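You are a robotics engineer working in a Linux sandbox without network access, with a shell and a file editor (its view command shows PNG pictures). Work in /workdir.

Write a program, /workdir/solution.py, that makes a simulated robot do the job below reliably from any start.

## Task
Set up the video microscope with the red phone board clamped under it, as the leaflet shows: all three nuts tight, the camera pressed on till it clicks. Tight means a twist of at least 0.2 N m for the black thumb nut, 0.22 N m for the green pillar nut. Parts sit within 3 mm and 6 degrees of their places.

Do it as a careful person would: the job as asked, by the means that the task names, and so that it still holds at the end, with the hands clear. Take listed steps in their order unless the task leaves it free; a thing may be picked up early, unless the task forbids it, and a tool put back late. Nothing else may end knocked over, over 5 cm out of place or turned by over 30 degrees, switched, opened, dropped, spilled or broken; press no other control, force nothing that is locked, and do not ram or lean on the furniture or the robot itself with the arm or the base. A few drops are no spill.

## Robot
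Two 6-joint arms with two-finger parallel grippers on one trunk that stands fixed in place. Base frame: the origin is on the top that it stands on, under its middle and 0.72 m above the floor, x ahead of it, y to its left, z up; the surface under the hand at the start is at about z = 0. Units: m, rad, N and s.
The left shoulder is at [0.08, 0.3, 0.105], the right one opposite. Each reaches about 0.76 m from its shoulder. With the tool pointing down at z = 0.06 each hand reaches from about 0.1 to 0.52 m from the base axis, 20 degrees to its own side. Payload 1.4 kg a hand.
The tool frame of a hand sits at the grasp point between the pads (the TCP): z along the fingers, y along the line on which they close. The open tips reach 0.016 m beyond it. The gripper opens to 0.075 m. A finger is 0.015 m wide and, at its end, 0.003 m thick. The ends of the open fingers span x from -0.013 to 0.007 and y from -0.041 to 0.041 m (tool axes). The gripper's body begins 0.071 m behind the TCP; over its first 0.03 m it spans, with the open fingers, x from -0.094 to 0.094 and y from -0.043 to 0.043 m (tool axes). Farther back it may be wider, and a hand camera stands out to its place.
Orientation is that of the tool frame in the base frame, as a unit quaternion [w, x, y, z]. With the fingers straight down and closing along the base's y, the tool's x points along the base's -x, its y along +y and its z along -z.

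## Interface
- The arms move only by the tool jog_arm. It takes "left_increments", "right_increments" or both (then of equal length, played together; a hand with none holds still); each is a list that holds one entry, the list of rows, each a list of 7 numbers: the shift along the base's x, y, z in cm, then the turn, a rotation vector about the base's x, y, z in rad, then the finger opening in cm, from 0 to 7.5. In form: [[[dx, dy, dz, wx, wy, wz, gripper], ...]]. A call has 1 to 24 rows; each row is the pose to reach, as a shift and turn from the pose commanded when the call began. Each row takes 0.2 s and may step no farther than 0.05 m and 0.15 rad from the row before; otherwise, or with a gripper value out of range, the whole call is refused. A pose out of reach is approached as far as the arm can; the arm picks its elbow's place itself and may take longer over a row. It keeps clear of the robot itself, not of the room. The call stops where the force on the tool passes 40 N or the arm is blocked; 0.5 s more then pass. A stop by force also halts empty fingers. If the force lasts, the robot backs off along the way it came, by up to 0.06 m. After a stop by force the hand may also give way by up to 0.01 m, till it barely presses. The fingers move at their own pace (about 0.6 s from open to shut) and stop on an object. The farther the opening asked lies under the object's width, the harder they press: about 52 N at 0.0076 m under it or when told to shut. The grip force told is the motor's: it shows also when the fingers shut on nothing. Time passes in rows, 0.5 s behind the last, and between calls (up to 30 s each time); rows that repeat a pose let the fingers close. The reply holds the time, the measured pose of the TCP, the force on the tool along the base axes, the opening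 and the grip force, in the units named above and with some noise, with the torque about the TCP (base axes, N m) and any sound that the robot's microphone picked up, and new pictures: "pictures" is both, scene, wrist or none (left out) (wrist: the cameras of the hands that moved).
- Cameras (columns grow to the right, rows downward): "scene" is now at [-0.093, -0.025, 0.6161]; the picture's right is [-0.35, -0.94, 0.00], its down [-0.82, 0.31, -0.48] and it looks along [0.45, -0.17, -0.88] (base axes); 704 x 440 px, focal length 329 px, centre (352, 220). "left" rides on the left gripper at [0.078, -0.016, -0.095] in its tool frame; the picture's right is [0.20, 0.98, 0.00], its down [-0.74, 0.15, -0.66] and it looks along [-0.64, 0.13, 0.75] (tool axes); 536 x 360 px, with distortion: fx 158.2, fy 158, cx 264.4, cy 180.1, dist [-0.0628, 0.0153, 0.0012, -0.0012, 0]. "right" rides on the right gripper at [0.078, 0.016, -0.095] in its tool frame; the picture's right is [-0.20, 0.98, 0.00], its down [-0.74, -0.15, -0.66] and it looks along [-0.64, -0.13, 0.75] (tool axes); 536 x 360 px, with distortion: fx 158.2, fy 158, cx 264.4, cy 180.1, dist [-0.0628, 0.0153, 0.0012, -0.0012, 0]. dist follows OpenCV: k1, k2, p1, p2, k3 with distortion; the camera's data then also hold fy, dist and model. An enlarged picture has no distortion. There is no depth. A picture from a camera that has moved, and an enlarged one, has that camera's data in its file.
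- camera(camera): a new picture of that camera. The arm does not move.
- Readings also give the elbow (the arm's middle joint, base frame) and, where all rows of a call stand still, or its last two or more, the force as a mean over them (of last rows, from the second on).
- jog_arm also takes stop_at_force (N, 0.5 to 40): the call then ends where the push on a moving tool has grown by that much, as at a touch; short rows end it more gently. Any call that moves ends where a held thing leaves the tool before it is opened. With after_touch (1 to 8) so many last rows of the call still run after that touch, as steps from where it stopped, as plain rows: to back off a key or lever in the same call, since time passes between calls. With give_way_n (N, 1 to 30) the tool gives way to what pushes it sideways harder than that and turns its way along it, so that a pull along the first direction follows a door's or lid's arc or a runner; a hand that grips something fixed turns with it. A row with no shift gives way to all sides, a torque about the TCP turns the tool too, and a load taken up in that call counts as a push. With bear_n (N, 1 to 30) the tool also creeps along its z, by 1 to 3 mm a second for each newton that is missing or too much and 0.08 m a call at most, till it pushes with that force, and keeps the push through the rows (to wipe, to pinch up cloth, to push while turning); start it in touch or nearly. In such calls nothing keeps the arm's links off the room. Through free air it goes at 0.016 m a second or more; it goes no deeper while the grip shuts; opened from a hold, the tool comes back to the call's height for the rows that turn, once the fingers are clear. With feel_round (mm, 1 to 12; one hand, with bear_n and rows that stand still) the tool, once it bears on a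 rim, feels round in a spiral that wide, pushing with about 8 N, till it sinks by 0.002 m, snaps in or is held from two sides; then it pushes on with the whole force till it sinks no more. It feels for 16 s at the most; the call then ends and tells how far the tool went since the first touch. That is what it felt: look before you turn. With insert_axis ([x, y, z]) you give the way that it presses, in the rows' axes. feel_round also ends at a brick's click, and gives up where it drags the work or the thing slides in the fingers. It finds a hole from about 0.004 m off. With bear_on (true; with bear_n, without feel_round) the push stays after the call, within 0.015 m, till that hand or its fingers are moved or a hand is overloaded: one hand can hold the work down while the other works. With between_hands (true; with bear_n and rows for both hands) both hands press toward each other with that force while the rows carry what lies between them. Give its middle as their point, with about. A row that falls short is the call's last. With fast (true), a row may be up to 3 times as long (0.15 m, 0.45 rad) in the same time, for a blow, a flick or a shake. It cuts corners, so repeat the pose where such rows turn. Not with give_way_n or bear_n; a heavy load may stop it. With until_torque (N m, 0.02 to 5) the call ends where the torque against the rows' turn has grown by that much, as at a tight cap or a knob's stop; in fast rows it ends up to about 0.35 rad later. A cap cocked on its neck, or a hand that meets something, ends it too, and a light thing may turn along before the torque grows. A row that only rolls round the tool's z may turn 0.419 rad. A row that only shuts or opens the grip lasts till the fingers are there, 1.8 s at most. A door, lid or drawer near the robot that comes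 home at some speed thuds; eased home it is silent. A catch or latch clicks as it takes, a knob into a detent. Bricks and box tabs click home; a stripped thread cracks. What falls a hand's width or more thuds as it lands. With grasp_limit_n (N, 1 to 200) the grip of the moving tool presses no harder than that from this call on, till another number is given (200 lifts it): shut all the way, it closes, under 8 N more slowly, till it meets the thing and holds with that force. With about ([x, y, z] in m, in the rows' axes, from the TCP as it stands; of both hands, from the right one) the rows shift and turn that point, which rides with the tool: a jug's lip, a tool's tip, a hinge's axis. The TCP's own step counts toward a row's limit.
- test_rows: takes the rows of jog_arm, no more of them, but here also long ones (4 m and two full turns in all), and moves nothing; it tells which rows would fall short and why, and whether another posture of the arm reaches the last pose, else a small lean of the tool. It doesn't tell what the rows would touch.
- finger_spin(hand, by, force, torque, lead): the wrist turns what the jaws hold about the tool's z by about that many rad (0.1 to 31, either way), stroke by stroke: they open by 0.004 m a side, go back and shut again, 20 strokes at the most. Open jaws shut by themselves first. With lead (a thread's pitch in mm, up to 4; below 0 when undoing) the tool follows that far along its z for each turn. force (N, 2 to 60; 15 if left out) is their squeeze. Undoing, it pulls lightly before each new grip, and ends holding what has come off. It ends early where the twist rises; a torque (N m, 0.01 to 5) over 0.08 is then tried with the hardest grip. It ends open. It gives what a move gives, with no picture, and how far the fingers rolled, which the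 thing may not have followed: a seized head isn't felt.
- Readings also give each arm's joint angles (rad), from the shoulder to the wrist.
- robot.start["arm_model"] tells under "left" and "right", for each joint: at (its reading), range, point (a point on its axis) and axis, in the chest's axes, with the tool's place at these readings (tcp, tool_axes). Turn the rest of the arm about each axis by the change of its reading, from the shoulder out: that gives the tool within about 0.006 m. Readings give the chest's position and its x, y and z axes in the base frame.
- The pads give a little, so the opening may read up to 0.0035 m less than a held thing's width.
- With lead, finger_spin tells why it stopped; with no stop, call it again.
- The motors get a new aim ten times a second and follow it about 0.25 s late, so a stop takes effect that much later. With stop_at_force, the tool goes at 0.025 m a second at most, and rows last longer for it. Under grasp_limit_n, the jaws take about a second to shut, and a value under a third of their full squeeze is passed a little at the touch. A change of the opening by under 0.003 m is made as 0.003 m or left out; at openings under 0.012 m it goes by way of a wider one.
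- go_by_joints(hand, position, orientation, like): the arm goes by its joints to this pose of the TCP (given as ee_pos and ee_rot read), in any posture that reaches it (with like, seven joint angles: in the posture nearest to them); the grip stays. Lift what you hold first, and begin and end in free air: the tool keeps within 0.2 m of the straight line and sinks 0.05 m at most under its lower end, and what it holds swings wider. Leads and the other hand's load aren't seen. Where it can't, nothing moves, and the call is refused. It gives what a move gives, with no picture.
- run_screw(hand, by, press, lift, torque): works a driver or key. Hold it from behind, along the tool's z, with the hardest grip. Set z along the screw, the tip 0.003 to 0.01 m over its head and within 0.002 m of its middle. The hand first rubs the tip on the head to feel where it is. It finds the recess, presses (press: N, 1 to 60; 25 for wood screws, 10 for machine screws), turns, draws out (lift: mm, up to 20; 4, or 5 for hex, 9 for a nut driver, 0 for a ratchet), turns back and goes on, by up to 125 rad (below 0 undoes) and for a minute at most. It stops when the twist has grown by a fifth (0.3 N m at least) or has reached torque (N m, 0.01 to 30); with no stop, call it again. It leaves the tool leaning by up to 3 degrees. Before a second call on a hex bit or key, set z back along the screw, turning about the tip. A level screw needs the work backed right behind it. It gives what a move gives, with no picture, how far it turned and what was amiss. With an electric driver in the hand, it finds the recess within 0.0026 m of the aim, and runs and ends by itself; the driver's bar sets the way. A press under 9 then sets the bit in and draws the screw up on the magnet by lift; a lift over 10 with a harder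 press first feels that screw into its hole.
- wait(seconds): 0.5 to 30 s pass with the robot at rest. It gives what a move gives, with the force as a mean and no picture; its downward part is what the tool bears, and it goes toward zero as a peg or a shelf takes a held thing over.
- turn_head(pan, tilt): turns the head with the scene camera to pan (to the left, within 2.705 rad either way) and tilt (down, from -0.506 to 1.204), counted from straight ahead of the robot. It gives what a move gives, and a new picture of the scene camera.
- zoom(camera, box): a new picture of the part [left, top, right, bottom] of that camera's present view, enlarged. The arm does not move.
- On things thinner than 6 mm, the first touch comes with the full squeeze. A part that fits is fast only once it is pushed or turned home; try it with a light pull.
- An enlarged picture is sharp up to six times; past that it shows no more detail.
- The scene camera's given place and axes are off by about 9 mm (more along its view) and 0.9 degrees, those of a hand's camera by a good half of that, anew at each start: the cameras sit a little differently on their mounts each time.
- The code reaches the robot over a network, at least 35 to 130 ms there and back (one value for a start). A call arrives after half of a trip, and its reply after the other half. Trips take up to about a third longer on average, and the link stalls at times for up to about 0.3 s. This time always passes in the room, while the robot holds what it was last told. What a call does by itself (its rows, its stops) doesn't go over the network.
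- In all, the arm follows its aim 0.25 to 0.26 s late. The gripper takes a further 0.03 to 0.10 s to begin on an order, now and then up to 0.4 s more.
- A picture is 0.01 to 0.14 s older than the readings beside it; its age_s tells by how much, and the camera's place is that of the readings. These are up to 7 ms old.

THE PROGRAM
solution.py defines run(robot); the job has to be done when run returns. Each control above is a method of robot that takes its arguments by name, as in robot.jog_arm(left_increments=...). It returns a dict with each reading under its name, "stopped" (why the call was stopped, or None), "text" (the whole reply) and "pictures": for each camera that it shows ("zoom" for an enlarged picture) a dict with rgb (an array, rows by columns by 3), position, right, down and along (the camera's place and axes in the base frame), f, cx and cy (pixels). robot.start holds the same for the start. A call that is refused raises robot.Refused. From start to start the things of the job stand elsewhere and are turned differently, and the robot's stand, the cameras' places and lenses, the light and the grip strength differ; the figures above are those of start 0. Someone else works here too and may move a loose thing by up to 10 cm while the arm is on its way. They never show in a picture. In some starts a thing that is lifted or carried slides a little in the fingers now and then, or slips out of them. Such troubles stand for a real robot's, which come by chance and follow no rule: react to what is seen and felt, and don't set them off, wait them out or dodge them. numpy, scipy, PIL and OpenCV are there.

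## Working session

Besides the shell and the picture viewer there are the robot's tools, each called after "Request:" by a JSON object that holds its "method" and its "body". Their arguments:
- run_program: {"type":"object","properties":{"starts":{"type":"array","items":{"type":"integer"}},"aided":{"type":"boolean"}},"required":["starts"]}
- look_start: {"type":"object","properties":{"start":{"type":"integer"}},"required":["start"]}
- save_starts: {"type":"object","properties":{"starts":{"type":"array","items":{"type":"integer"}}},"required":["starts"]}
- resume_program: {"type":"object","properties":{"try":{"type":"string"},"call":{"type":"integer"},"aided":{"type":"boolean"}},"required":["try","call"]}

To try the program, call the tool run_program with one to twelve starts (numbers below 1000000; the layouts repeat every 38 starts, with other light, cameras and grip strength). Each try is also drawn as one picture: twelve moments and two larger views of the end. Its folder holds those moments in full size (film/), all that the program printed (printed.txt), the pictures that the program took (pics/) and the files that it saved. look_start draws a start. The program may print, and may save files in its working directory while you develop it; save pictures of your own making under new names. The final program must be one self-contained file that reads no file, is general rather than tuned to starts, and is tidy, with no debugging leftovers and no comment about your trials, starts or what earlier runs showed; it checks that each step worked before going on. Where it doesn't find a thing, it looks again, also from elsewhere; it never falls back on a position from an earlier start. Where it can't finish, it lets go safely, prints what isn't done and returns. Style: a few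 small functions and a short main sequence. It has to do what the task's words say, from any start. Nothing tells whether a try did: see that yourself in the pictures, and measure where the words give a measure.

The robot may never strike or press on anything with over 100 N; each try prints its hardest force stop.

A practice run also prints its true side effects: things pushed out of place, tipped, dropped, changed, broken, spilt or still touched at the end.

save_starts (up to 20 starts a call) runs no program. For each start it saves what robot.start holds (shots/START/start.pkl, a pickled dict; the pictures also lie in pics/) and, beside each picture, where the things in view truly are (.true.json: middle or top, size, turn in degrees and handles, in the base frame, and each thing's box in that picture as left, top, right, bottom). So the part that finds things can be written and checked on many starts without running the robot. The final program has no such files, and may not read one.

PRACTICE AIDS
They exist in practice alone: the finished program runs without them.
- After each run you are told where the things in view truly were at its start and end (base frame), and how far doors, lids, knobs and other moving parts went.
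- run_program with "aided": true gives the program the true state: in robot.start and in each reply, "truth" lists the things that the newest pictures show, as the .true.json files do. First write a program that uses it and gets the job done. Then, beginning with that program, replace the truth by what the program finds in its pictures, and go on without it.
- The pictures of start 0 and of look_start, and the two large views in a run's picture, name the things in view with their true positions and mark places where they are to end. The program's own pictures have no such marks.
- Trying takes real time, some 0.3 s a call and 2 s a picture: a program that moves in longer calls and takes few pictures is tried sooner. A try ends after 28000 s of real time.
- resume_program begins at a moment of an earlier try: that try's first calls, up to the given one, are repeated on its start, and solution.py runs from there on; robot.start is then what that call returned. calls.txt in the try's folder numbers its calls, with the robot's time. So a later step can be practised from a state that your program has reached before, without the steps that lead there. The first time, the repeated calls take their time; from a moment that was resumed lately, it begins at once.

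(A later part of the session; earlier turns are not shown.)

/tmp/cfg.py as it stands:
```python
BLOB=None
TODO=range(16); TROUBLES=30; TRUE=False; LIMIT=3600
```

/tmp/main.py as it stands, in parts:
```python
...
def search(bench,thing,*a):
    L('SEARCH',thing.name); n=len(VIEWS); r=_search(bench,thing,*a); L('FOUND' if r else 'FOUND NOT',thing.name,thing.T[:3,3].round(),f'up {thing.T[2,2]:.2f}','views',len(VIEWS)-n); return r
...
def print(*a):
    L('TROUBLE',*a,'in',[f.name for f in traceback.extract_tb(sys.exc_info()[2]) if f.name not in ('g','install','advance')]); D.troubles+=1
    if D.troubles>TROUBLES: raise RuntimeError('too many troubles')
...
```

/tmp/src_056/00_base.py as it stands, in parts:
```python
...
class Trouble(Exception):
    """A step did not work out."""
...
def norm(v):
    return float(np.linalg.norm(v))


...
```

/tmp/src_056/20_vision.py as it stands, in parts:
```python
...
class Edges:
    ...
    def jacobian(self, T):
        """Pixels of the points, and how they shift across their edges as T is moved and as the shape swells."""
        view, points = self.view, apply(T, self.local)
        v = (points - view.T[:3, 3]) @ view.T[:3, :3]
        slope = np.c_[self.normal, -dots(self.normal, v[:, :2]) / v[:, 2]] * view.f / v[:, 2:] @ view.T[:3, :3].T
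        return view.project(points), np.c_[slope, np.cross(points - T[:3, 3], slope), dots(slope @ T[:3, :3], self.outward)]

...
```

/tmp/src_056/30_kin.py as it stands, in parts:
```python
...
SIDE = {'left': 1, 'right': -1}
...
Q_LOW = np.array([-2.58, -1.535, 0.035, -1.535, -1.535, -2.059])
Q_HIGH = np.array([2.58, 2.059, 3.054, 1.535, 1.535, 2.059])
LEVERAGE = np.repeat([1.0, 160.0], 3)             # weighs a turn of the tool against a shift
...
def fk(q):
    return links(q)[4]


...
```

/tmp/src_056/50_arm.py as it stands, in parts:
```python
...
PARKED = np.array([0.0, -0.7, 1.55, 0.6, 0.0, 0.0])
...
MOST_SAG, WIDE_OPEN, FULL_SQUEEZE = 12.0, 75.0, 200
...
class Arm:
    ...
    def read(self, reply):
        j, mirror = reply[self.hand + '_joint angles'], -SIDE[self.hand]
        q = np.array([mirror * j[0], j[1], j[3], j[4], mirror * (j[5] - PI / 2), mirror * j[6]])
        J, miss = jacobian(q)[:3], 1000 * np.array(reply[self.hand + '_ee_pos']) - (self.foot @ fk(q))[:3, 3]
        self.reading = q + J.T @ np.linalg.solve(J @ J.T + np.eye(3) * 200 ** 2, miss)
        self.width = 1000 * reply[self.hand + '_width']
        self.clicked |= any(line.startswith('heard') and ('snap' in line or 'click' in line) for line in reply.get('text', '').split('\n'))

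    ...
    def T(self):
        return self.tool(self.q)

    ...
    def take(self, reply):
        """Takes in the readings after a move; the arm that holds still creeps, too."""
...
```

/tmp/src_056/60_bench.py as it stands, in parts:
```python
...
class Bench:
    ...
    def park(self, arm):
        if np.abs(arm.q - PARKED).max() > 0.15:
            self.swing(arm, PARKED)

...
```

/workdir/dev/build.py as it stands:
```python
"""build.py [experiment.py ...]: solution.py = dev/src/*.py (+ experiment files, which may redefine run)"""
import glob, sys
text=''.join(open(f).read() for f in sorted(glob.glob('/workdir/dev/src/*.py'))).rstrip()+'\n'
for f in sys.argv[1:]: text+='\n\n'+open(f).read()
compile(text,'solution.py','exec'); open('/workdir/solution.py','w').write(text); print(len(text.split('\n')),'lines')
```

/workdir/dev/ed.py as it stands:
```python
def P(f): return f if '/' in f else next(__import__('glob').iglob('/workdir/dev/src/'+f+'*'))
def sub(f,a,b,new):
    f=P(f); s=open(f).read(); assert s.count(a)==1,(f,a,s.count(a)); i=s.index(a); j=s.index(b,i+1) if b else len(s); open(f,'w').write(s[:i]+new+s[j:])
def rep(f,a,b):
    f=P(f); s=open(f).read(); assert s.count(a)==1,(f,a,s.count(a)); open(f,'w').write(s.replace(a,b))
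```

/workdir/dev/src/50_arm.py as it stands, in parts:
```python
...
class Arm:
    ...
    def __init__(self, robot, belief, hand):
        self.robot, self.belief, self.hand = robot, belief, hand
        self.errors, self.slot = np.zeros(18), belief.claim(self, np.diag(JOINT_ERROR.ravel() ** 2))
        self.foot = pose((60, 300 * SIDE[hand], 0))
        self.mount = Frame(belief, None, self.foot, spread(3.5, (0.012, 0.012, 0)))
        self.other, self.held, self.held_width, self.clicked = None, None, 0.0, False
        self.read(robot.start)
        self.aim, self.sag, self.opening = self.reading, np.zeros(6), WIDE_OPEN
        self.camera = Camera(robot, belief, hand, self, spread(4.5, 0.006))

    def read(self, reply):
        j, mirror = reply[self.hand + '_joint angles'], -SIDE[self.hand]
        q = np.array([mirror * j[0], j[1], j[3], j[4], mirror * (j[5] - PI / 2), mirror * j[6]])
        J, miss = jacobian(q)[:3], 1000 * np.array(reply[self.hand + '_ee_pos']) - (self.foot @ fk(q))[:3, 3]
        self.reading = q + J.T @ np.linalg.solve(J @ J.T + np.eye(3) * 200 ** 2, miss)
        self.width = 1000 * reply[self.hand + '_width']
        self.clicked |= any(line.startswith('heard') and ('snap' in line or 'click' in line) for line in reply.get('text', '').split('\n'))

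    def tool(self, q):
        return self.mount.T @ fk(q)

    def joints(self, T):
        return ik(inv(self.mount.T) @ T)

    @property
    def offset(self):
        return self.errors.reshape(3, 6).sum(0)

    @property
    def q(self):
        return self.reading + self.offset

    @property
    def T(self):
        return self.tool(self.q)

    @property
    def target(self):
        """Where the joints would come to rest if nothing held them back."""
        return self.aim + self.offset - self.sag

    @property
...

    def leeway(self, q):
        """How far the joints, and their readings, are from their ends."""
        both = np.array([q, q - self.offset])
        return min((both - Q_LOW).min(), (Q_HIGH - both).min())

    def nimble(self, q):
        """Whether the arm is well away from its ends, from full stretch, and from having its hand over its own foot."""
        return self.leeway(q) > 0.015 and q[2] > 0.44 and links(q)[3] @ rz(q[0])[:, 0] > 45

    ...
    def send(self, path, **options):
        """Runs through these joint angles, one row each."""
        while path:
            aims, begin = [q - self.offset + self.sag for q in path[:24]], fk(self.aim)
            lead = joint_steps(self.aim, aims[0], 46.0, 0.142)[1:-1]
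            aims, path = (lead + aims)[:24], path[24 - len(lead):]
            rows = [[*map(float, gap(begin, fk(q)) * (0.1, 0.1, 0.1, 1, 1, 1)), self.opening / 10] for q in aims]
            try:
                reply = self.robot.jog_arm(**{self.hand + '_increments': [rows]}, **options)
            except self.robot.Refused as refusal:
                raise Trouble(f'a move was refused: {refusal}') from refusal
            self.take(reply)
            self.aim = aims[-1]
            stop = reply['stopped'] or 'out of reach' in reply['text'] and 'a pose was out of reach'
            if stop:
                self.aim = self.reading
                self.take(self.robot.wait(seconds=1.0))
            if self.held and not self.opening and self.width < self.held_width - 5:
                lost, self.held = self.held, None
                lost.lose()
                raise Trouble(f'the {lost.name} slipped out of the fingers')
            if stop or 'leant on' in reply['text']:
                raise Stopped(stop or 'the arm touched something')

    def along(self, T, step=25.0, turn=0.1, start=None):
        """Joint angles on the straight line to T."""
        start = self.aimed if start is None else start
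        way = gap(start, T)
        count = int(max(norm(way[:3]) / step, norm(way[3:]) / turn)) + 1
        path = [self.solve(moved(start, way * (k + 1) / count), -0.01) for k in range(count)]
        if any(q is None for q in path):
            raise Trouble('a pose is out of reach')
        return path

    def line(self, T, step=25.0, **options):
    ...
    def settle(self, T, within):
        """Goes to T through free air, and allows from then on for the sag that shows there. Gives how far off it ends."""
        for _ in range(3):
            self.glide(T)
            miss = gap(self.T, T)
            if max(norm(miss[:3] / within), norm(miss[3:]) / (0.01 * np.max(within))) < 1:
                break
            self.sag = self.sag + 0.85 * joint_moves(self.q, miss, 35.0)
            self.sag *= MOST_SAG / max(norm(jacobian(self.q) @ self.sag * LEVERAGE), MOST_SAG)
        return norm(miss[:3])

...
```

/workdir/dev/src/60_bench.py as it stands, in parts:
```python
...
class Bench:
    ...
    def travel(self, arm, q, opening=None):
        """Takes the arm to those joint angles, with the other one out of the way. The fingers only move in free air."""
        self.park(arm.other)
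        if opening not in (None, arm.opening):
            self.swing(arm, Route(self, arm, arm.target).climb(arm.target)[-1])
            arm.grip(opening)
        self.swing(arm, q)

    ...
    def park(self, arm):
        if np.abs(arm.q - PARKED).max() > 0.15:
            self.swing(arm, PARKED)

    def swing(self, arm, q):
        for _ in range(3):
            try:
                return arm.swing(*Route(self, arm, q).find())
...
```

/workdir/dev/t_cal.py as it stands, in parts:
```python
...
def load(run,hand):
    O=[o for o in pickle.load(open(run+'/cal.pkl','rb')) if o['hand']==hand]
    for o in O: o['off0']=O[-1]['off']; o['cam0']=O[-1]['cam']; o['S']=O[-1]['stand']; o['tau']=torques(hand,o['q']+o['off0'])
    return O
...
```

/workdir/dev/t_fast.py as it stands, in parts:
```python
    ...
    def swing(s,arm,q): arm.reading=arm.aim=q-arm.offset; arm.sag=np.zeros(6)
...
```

```bash
cd /workdir && cat runs/047_start19/dbg.txt | cut -c1-220 | tail -32
```

```text
[0 0s] WALL 14:50:05
[1 2s] MOVED gold board clamp [435. 244.   4.] [0.0, 0.008]
[1 2s] MOVED black thumb nut [558. 300.   8.] [0.0, 0.015]
[6 15s] glide l (0.5 0.4 -0.1 | -0.1 0.1 -0.0) [ 3.  3. -3.  1.  4. -1.] r (0.2 -0.7 -0.9 | -0.1 0.5 -0.1) [-4.  5. -8. 12. -1. -2.]
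[8 20s] glide l (0.5 0.5 -0.0 | -0.1 0.1 0.0) [ 3.  3. -4.  1.  4. -1.] r (0.0 0.6 -0.2 | 0.0 0.0 0.2) [ 0. -0.  1.  0. -3. -1.]
[9 29s] wait l (0.5 0.5 0.2 | -0.1 0.0 0.0) [ 3.  3. -5.  2.  4. -1.] r (-0.0 0.6 -0.4 | 0.0 0.1 0.2) [ 0. -1.  2. -0. -3. -1.]
[10 38s] wait l (0.5 0.6 0.4 | -0.1 -0.0 0.0) [ 3.  3. -5.  2.  3. -1.] r (0.0 0.6 -0.5 | 0.0 0.1 0.2) [ 0. -1.  2. -0. -3. -1.]
[11 46s] wait l (0.5 0.5 0.3 | -0.2 0.0 -0.0) [ 3.  3. -5.  2.  4. -1.] r (0.0 0.6 -0.6 | 0.0 0.1 0.2) [ 0. -0.  2. -0. -3. -1.]
[12 49s] stop l (0.5 0.5 0.4 | -0.2 -0.0 -0.0) [ 3.  3. -5.  2.  4. -1.] r (0.3 1.4 3.0 | -0.2 -0.2 0.3) [  4.  16. -38.  17.   1.  -4.]
[13 52s] stop l (0.5 0.5 0.4 | -0.2 -0.0 -0.0) [ 3.  3. -5.  2.  4. -1.] r (-0.2 0.1 -0.6 | 0.4 0.4 -0.1) [ -2.   7. -13.  14.  -3.   6.]
[14 53s] stop l (0.5 0.6 0.4 | -0.2 -0.0 0.0) [ 3.  3. -5.  2.  4. -1.] r (-0.8 0.2 0.8 | -0.3 -0.3 -0.1) [  3. -14.  24. -16.   6.  -2.]
[15 56s] stop l (0.5 0.5 0.4 | -0.2 -0.0 -0.0) [ 3.  3. -5.  2.  4. -1.] r (-0.3 1.0 -1.5 | 0.3 0.1 -0.1) [ 2. -4. 10. -4.  0.  6.]
[16 59s] stop l (0.5 0.5 0.5 | -0.2 -0.0 -0.0) [ 3.  3. -5.  2.  4. -1.] r (0.5 1.8 0.2 | -0.2 -0.0 0.1) [ 7.  2. -3.  0.  6. -0.]
[17 62s] stop l (0.6 0.5 0.6 | -0.2 -0.0 -0.0) [ 3.  4. -6.  2.  4. -1.] r (0.2 -0.1 -1.9 | 0.0 0.3 -0.1) [-0.  1.  3.  1.  0.  1.]
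[20 68s] glide l (0.2 0.4 -0.9 | -0.1 0.0 0.2) [-0. -2.  7. -5. -3. -3.] r (0.3 0.1 -1.4 | 0.2 0.2 -0.0) [-1.  1.  2.  1. -2.  3.]
[23 74s] glide l (0.2 0.4 -0.9 | -0.1 0.0 0.2) [-0. -2.  7. -5. -3. -3.] r (0.3 1.0 1.2 | 0.1 -0.2 -0.0) [ 3.  2. -7.  2.  2.  3.]
[24 75s] gbj l (0.2 -0.6 1.9 | -0.1 -0.5 0.3) [ -2.  -7.   8. -12.  -4.  -7.] r (0.4 1.1 1.2 | 0.1 -0.2 -0.0) [ 3.  3. -7.  2.  2.  3.]
[27 81s] glide l (-0.7 0.1 0.9 | -0.0 0.0 0.1) [-0.  0. -5.  5. -1. -1.] r (0.2 1.0 1.3 | 0.1 -0.2 -0.0) [ 3.  2. -8.  3.  2.  3.]
[28 81s] gbj l (-0.7 0.2 0.9 | -0.0 0.0 0.1) [ 0.  0. -5.  5. -1. -1.] r (0.6 -0.0 3.2 | 0.1 -0.8 0.0) [ -1.  -5.   1. -10.  -1.   0.]
[31 87s] glide l (-0.7 0.1 0.8 | -0.0 0.0 0.1) [-0.  1. -5.  5. -1. -1.] r (-0.3 0.1 0.9 | 0.0 -0.1 -0.0) [ 0.  1. -5.  4.  0.  1.]
```

```bash
cd /workdir && python3 - <<'E'
import glob,re,numpy as np,collections
S=collections.defaultdict(list)
for f in sorted(glob.glob('runs/05[3-6]_start*/dbg.txt')):
    L=open(f).read().split('\n'); stops={'l':0,'r':0}; first=False
    for l in L:
        if '=====' in l: first=True
        m=re.search(r'stopped in row \d+ \((\w)',l)
        if m: stops[m.group(1)]+=1
        m=re.search(r'settle (\w) (\d) calls, miss \((\S+) (\S+) (\S+)',l)
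        if m and first:
            first=False
            if m.group(2)=='1': S[min(stops[m.group(1)]//3,3)].append([float(x) for x in m.groups()[2:]])
for k in sorted(S): a=np.array(S[k]); print(k,len(a),a.mean(0).round(1),a.std(0).round(1),np.percentile(np.linalg.norm(a,axis=1),[50,90,99]).round(1))
E
```

```text
0 348 [ 0.1 -0.1 -0.3] [1.  0.9 1. ] [1.1 2.8 4.4]
1 149 [-0.2  0.3 -0.4] [1.1 1.  1.5] [1.4 3.  7.6]
2 205 [-0.4 -0.1 -0.5] [0.8 0.7 1. ] [1.3 2.5 3.6]
3 50 [-0.8  0.  -0.2] [0.7 0.7 1. ] [1.4 2.2 3.4]
```

```bash
cd /workdir && cat > /tmp/e3.py <<'E'
exec(open('/workdir/dev/ed.py').read())
sub('50','''    def leeway(self, q):''','''    def nimble''','''    @property
    def limits(self):
        """The ends of the joints, or of their readings where those come first."""
        return Q_LOW + np.maximum(self.offset, 0), Q_HIGH + np.minimum(self.offset, 0)

    def leeway(self, q):
        low, high = self.limits
        return min((q - low).min(), (high - q).min())

''')
rep('50','''/ count), -0.01) for k in range(count)]''','''/ count), -0.04) for k in range(count)]''')
rep('50','''            raise Trouble('a pose is out of reach')
        return path
''','''            raise Trouble('a pose is out of reach')
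        return list(np.clip(path, *self.limits))
''')
rep('50','''self.other, self.held, self.held_width, self.clicked = None, None, 0.0, False''','''self.other, self.held, self.held_width, self.clicked, self.adrift = None, None, 0.0, False, False''')
rep('50','''        j, mirror = reply[self.hand + '_joint angles'], -SIDE[self.hand]
''','''        self.posture = j = reply[self.hand + '_joint angles']
        mirror = -SIDE[self.hand]
''')
rep('50','''                self.aim = self.reading
                self.take(''','''                self.aim, self.adrift = self.reading, self.adrift or 'torque' not in stop
                self.take(''')
rep('50','''    def along(self, T,''','''    def anchor(self):
        """Commands its present aim outright, in free air; after a stop the commanded pose is only roughly known."""
        T, self.adrift = self.foot @ fk(self.aim), False
        position, orientation = T[:3, 3] / 1000, np.roll(Rotation.from_matrix(T[:3, :3]).as_quat(), 1)
        with suppress(self.robot.Refused):
            self.take(self.robot.go_by_joints(hand=self.hand, position=position.tolist(), orientation=orientation.tolist(), like=list(self.posture)))

    def along(self, T,''')
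rep('50','''            self.sag *= MOST_SAG / max(norm(jacobian(self.q) @ self.sag * LEVERAGE), MOST_SAG)
''','''            shift = jacobian(self.q) @ self.sag * LEVERAGE
            self.sag /= max(norm(shift) / (MOST_SAG + 0.6 * max(shift[2], 0)), 1)
''')
rep('60','''        self.park(arm.other)
        if opening not in''','''        self.park(arm.other)
        if arm.adrift and not arm.held:
            self.park(arm)
        if opening not in''')
rep('60','''            self.swing(arm, PARKED)

''','''            self.swing(arm, PARKED)
        if arm.adrift:
            arm.anchor()

''')
E
python3 /tmp/e3.py; grep -n "def go_by\|class Rob\|def jog\|def __getattr__" -A6 dev/t_fast.py dev/t_why.py dev/exp/dbg.py | cut -c1-200 | head -60; python3 - <<'E'
import pickle
s=pickle.load(open('/workdir/shots/0/start.pkl','rb')); print(type(s['left_joint angles']),s['left_joint angles'])
E
```

```text
dev/exp/dbg.py:8:    def __getattr__(s,k):
dev/exp/dbg.py-9-        f=getattr(s.r,k)
dev/exp/dbg.py-10-        if not callable(f) or k=='Refused': return f
dev/exp/dbg.py-11-        def g(**kw):
dev/exp/dbg.py-12-            o=f(**kw); D.calls+=1; D.t=o.get('time',D.t)
dev/exp/dbg.py-13-            if k!='zoom': D.last=o
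dev/exp/dbg.py-14-            if D.t>globals().get('LIMIT',3000): raise RuntimeError('time limit')
<class 'list'> [0.005, 0.447, 0.0, 1.33, 1.382, 1.566, 0.009]
```

```bash
cd /workdir && cat dev/exp/main1.py | cut -c1-250; cat dev/go.py | cut -c1-200; sed -n 1,40p dev/exp/dbg.py | cut -c1-230; grep -n "views.pkl" -B6 -A3 dev/exp/dbg.py | cut -c1-260
```

```text
def off(plan):
    part=plan.part; return fmt(min((gap(g,part.T) for g in (plan.goal,part.seat.T)),key=lambda e:norm(e[3:])))
def _trace(name,method):
    f=globals()[name]
    def g(*a,**k):
        plan=next(x for x in a if isinstance(x,Plan)); arm=plan.arm; _s=getattr(arm,method); n=D.calls
        def send(*b,**kk):
            try: _s(*b,**kk)
            finally:
                if name!='screw_down' or arm.opening==0: L(f'    {name}: off',off(plan),'aim',gap(arm.T,arm.aimed)[:3].round(1),'F',arm.force,'T',arm.torque if name!='slide' else '',f'w {arm.width:.1f}')
        setattr(arm,method,send)
        try: r=f(*a,**k); L('  ',name.upper(),D.calls-n,f'drop {plan.drop:.0f}'); return r
        finally: delattr(arm,method)
    globals()[name]=g
_trace('slide','line'); _trace('screw_down','send'); _trace('press_on','send')
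_wiggle=wiggle
def wiggle(bench,plan,T,size,depth,hopping=False):
    _wiggle(bench,plan,T,size,depth,hopping); L('WIGGLE' if size==4 else 'TAMP' if size>4 else 'ROCK',key_of(plan.part),'hop' if hopping else 'ros',off(plan),f'level {plan.part.seat.snug:.1f} rest {resting_height(plan):.1f} F',plan.arm.force)
_lay=lay; OFFSET=0; D.forced=[]
def force(plan,h):
    if OFFSET and D.forced.count(plan.part.name)<(1 if plan.part.shape is BOARD else REPEAT):
        D.forced.append(plan.part.name); e=np.random.default_rng().normal(0,OFFSET,3); plan.arm.glide(over(plan.part,moved(plan.goal,np.array([e[0],e[1],0,0,0,e[2]/70])),h)); L('FORCED',e); return True
def lay(bench,plan):
    n=D.calls; _lay(bench,plan); L('LAID',D.calls-n,off(plan)); force(plan,3)
_enter=enter; _slide=slide; REPEAT=1
def enter(bench,plan):
    D.skip=plan.part.shape is CRADLE and force(plan,5.5)
    if not D.skip: _enter(bench,plan)
def slide(bench,plan):
    if not D.skip: _slide(bench,plan)
_push=push_edge
def push_edge(bench,part,point,way,distance):
    L('PUSH',point[:2],f'{distance:.1f}'); _l=Arm.line
    def line(s,T,step=25.0,**k):
        _l(s,T,step,**k)
        if step==0.8: L('    pushed',s.hand[0],fmt(gap(T,s.T)),'F',s.force)
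    Arm.line=line
    try: return _push(bench,part,point,way,distance)
    finally: Arm.line=_l
_beside=beside_stud
def beside_stud(plan,k):
    _r=plan.arm.relax
    def relax(): L('FELT',off(plan),'F',plan.arm.force); _r()
    plan.arm.relax=relax
    try: return _beside(plan,k)
    finally: del plan.arm.relax
_choose=choose
def choose(bench,part):
    t=time.process_time(); plan=_choose(bench,part); part=plan.part; L('=====',part.name,plan_str(part,plan),'' if plan.stopover is None else f'STOPOVER {plan.stopover[:2,3]}','from',part.T[:3,3].round(),f'cpu {time.process_time()-t:.0f}',f'LEAN {mat
_lift=lift
def lift(bench,plan): _lift(bench,plan); L('in hand',fmt(gap(inv(plan.grasp),plan.part.local)))
_search=search
def search(bench,thing,*a):
    L('SEARCH',thing.name); n=len(VIEWS); r=_search(bench,thing,*a); L('FOUND' if r else 'FOUND NOT',thing.name,thing.T[:3,3].round(),f'up {thing.T[2,2]:.2f}','views',len(VIEWS)-n); return r
def truth_of(bench,part,cam):
    return [t for t in (bench.robot.camera(camera=cam).get('truth',[]) if TRUE else []) if TRUTH.get(t['name'],[0])[0]==key_of(part) and norm(1000*np.array(t['centre'])[:2]-part.middle[:2])<25]
_check=check
def check(bench,plan):
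    part=plan.part; _check(bench,plan); L('RESULT',part.name,part.seated,off(plan),*[f"TRUE {(1000*np.array(t['foot_top_z'])).round()}" for t in truth_of(bench,part,plan.arm.hand)])
def print(*a):
    L('TROUBLE',*a,'in',[f.name for f in traceback.extract_tb(sys.exc_info()[2]) if f.name not in ('g','install','advance')]); D.troubles+=1
    if D.troubles>TROUBLES: raise RuntimeError('too many troubles')
DROP=[]; _send=Arm.send
def send(s,path,**k):
    p=s.held
    if p and key_of(p) in DROP and sys._getframe(1).f_code.co_name=='swing':
        DROP.remove(key_of(p)); n=min(int(np.random.default_rng().uniform(3,16)),len(path))
        _send(s,path[:n]); L('TROUBLE forced drop',p.T[:3,3].round()); s.opening=s.width+7; _send(s,[path[n-1]]*2); s.opening=0; return _send(s,[path[n-1]]*5)
    return _send(s,path,**k)
Arm.send=send
_attend=attend
def attend(bench,plan):
    _attend(bench,plan); w=plan.arm.other.camera.T[:3,3]-plan.part.seat.T[:3,3]-UP*plan.part.seat.entry; L('attend',f'{norm(w):.0f} mm {math.degrees(math.asin(unit(w)[2])):.0f} deg')
_survey_table=survey_table
def survey_table(bench): _survey_table(bench); L('MISSING',[t.name for t in bench.things if not t.found])
D.troubles=0; TRUE=True; TROUBLES=12; TODO=range(16)
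def run(robot):
    robot=Spy(robot)
    try:
        if BLOB: bench,stand,parts=restore(robot,BLOB); D.calls=CALL; D.bench=bench
        else:
            D.bench=bench=Bench(robot); add_kit(bench); parts=bench.parts; stand=bench.stand
            prepare(bench); L('STAND',stand.T[:2,3].round(),round(math.degrees(yaw_of(stand.T))))
        for k,part in enumerate(parts):
            if part.seated or k not in TODO: continue
            save(str(k),(bench,stand,parts))
            try:
                install(bench,part)
                for _ in range((REPEAT-1)*(OFFSET>0 and k==0)): part.seated=False; part.failed=[]; install(bench,part)
            except Hopeless as t:
                L('TROUBLE',t)
                if k in (0,6,7,8,9,10) or any(a.held for a in bench.arms): raise
                L('SKIP',part.name)
        save('end',(bench,stand,parts)); finish(bench)
        L('DONE',f'cpu {time.process_time():.0f}',time.strftime('%H:%M:%S'))
    except Exception: L('FAILED',traceback.format_exc()); sys.stdout.write(traceback.format_exc()[-150:])
"""go.py MAIN 'python settings' [checkpoint file]"""
import sys,base64,subprocess,re
t='BLOB=None\n'
if len(sys.argv)>3: t=f"BLOB={base64.b64encode(open(sys.argv[3],'rb').read())!r}\nCALL={re.findall(r'_(\d+)\.z',sys.argv[3])[0]}\n"
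open('/tmp/cfg.py','w').write(t+sys.argv[2]+'\n')
open('/tmp/main.py','w').write(open(f'/workdir/dev/exp/{sys.argv[1]}.py').read().replace('exec(MAIN1)',open('/workdir/dev/exp/main1.py').read()))
subprocess.run(['python3','/workdir/dev/build.py','/workdir/dev/exp/dbg.py','/tmp/main.py','/tmp/cfg.py'])
# ---- development instrumentation
import re, pickle, time, base64, zlib, traceback, sys
np.set_printoptions(precision=2,suppress=True,linewidth=200)
class D: fits=[]; calls=0; log=open('dbg.txt','w'); n=0; pics=True; truth={}; t=0; bench=None; last=None
def L(*a): D.log.write(f'[{D.calls} {D.t:.0f}s] '+' '.join(map(str,a))+'\n'); D.log.flush()
class Spy:
    def __init__(s,r): s.__dict__['r']=r
    def __getattr__(s,k):
        f=getattr(s.r,k)
        if not callable(f) or k=='Refused': return f
        def g(**kw):
            o=f(**kw); D.calls+=1; D.t=o.get('time',D.t)
            if k!='zoom': D.last=o
            if D.t>globals().get('LIMIT',3000): raise RuntimeError('time limit')
            for t in o.get('truth',[]):
                c=1000*np.array(t['centre']); old=D.truth.setdefault(t['name'],[])
                if old and min(norm(c-u) for u in old)>12 and not any(a.held and key_of(a.held)==TRUTH.get(t['name'],[0])[0] for a in (D.bench.arms if D.bench else [])): L('MOVED',t['name'],c.round(),t['foot_top_z'])
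                if not old or min(norm(c-u) for u in old)>12: old.append(c)
            if k!='zoom':
                odd=[l for l in o['text'].split('\n') if l.strip() and not re.match(r'(left|right)_(ee_pos|ee_rot|ft_force|torque|width|grasp_force|joint angles|elbow|mean force)|chest|head|time|stops so far|truth|taken|(left|righ
                if odd: L('TEXT',k,odd)
            return o
        return g
def overlay(view,items,others=()):
    im=np.clip(view.rgb,0,255).astype('u1')[:,:,::-1].copy()
    for k,(shape,T) in enumerate(items):
        e=Edges(view,shape,T,[it for j,it in enumerate(items) if j!=k]+list(others))
        if len(e.local)==0: continue
        px,off,w=e.peaks(T,5); good=(w*np.exp(-0.5*(off/1.3)**2)).max(1)>0.3
        for u,g in zip(px,good): cv2.circle(im,(int(round(u[0])),int(round(u[1]))),1,(0,255,0) if g else (0,0,255),-1)
    return im
def fmt(g): return '('+' '.join(f'{v:.1f}' for v in g[:3])+' | '+' '.join(f'{math.degrees(v):.1f}' for v in g[3:])+')'
_locate=locate
def locate(view,shape,T,cov,others):
    f=_locate(view,shape,T,cov,others); D.fits.append((f,T,cov,others)); del D.fits[:-2]; return f
_see=Bench.see
_learn=Bench.learn
def learn(self,camera,thing,fit): D.used=fit; return _learn(self,camera,thing,fit)
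Bench.learn=learn
def see(self,view,camera,thing,*a,**k):
128-    v=(cam or bench.head).zoom(pts,15); cv2.imwrite(name+'.jpg',np.clip(v.rgb,0,255).astype('u1')[:,:,::-1])
129-_Survey=Survey.__init__; VIEWS=[]
130-def _init(s,camera,view,bodies):
131-    _Survey(s,camera,view,bodies); b=D.bench
132-    if b is None or not hasattr(b.robot,'camera'): return
133-    VIEWS.append(dict(cam=camera.name,rgb=cv2.imencode('.jpg',np.clip(view.rgb,0,255).astype('u1')[:,:,::-1],[1,97])[1],f=view.f,centre=view.centre,T=view.told,q=[a.q for a in b.arms],truth=b.robot.camera(camera=camera.name).get('truth',[])))
134:    pickle.dump(VIEWS,open('views.pkl','wb'))
135-Survey.__init__=_init
136-L('WALL',time.strftime('%H:%M:%S'))
```

```bash
cd /workdir; wc -l dev/src/*; diff -r /tmp/src_056 dev/src
```

```text
   111 dev/src/00_base.py
   128 dev/src/10_solid.py
   120 dev/src/15_models.py
   187 dev/src/20_vision.py
   148 dev/src/25_search.py
    63 dev/src/30_kin.py
    87 dev/src/40_belief.py
   299 dev/src/50_arm.py
   302 dev/src/60_bench.py
   437 dev/src/70_plan.py
   191 dev/src/80_survey.py
   415 dev/src/85_skills.py
   128 dev/src/90_main.py
  2616 total
diff -r /tmp/src_056/50_arm.py dev/src/50_arm.py
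24c24
<         self.other, self.held, self.held_width, self.clicked = None, None, 0.0, False
---
>         self.other, self.held, self.held_width, self.clicked, self.adrift = None, None, 0.0, False, False
30c30,31
<         j, mirror = reply[self.hand + '_joint angles'], -SIDE[self.hand]
---
>         self.posture = j = reply[self.hand + '_joint angles']
>         mirror = -SIDE[self.hand]
74a76,80
>     @property
>     def limits(self):
>         """The ends of the joints, or of their readings where those come first."""
>         return Q_LOW + np.maximum(self.offset, 0), Q_HIGH + np.minimum(self.offset, 0)
> 
76,78c82,83
<         """How far the joints, and their readings, are from their ends."""
<         both = np.array([q, q - self.offset])
<         return min((both - Q_LOW).min(), (Q_HIGH - both).min())
---
>         low, high = self.limits
>         return min((q - low).min(), (high - q).min())
131c136
<                 self.aim = self.reading
---
>                 self.aim, self.adrift = self.reading, self.adrift or 'torque' not in stop
139a145,151
>     def anchor(self):
>         """Commands its present aim outright, in free air; after a stop the commanded pose is only roughly known."""
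>         T, self.adrift = self.foot @ fk(self.aim), False
>         position, orientation = T[:3, 3] / 1000, np.roll(Rotation.from_matrix(T[:3, :3]).as_quat(), 1)
>         with suppress(self.robot.Refused):
>             self.take(self.robot.go_by_joints(hand=self.hand, position=position.tolist(), orientation=orientation.tolist(), like=list(self.posture)))
> 
145c157
<         path = [self.solve(moved(start, way * (k + 1) / count), -0.01) for k in range(count)]
---
>         path = [self.solve(moved(start, way * (k + 1) / count), -0.04) for k in range(count)]
148c160
<         return path
---
>         return list(np.clip(path, *self.limits))
177c189,190
<             self.sag *= MOST_SAG / max(norm(jacobian(self.q) @ self.sag * LEVERAGE), MOST_SAG)
---
>             shift = jacobian(self.q) @ self.sag * LEVERAGE
>             self.sag /= max(norm(shift) / (MOST_SAG + 0.6 * max(shift[2], 0)), 1)
diff -r /tmp/src_056/60_bench.py dev/src/60_bench.py
194a195,196
>         if arm.adrift and not arm.held:
>             self.park(arm)
209a212,213
>         if arm.adrift:
>             arm.anchor()
```

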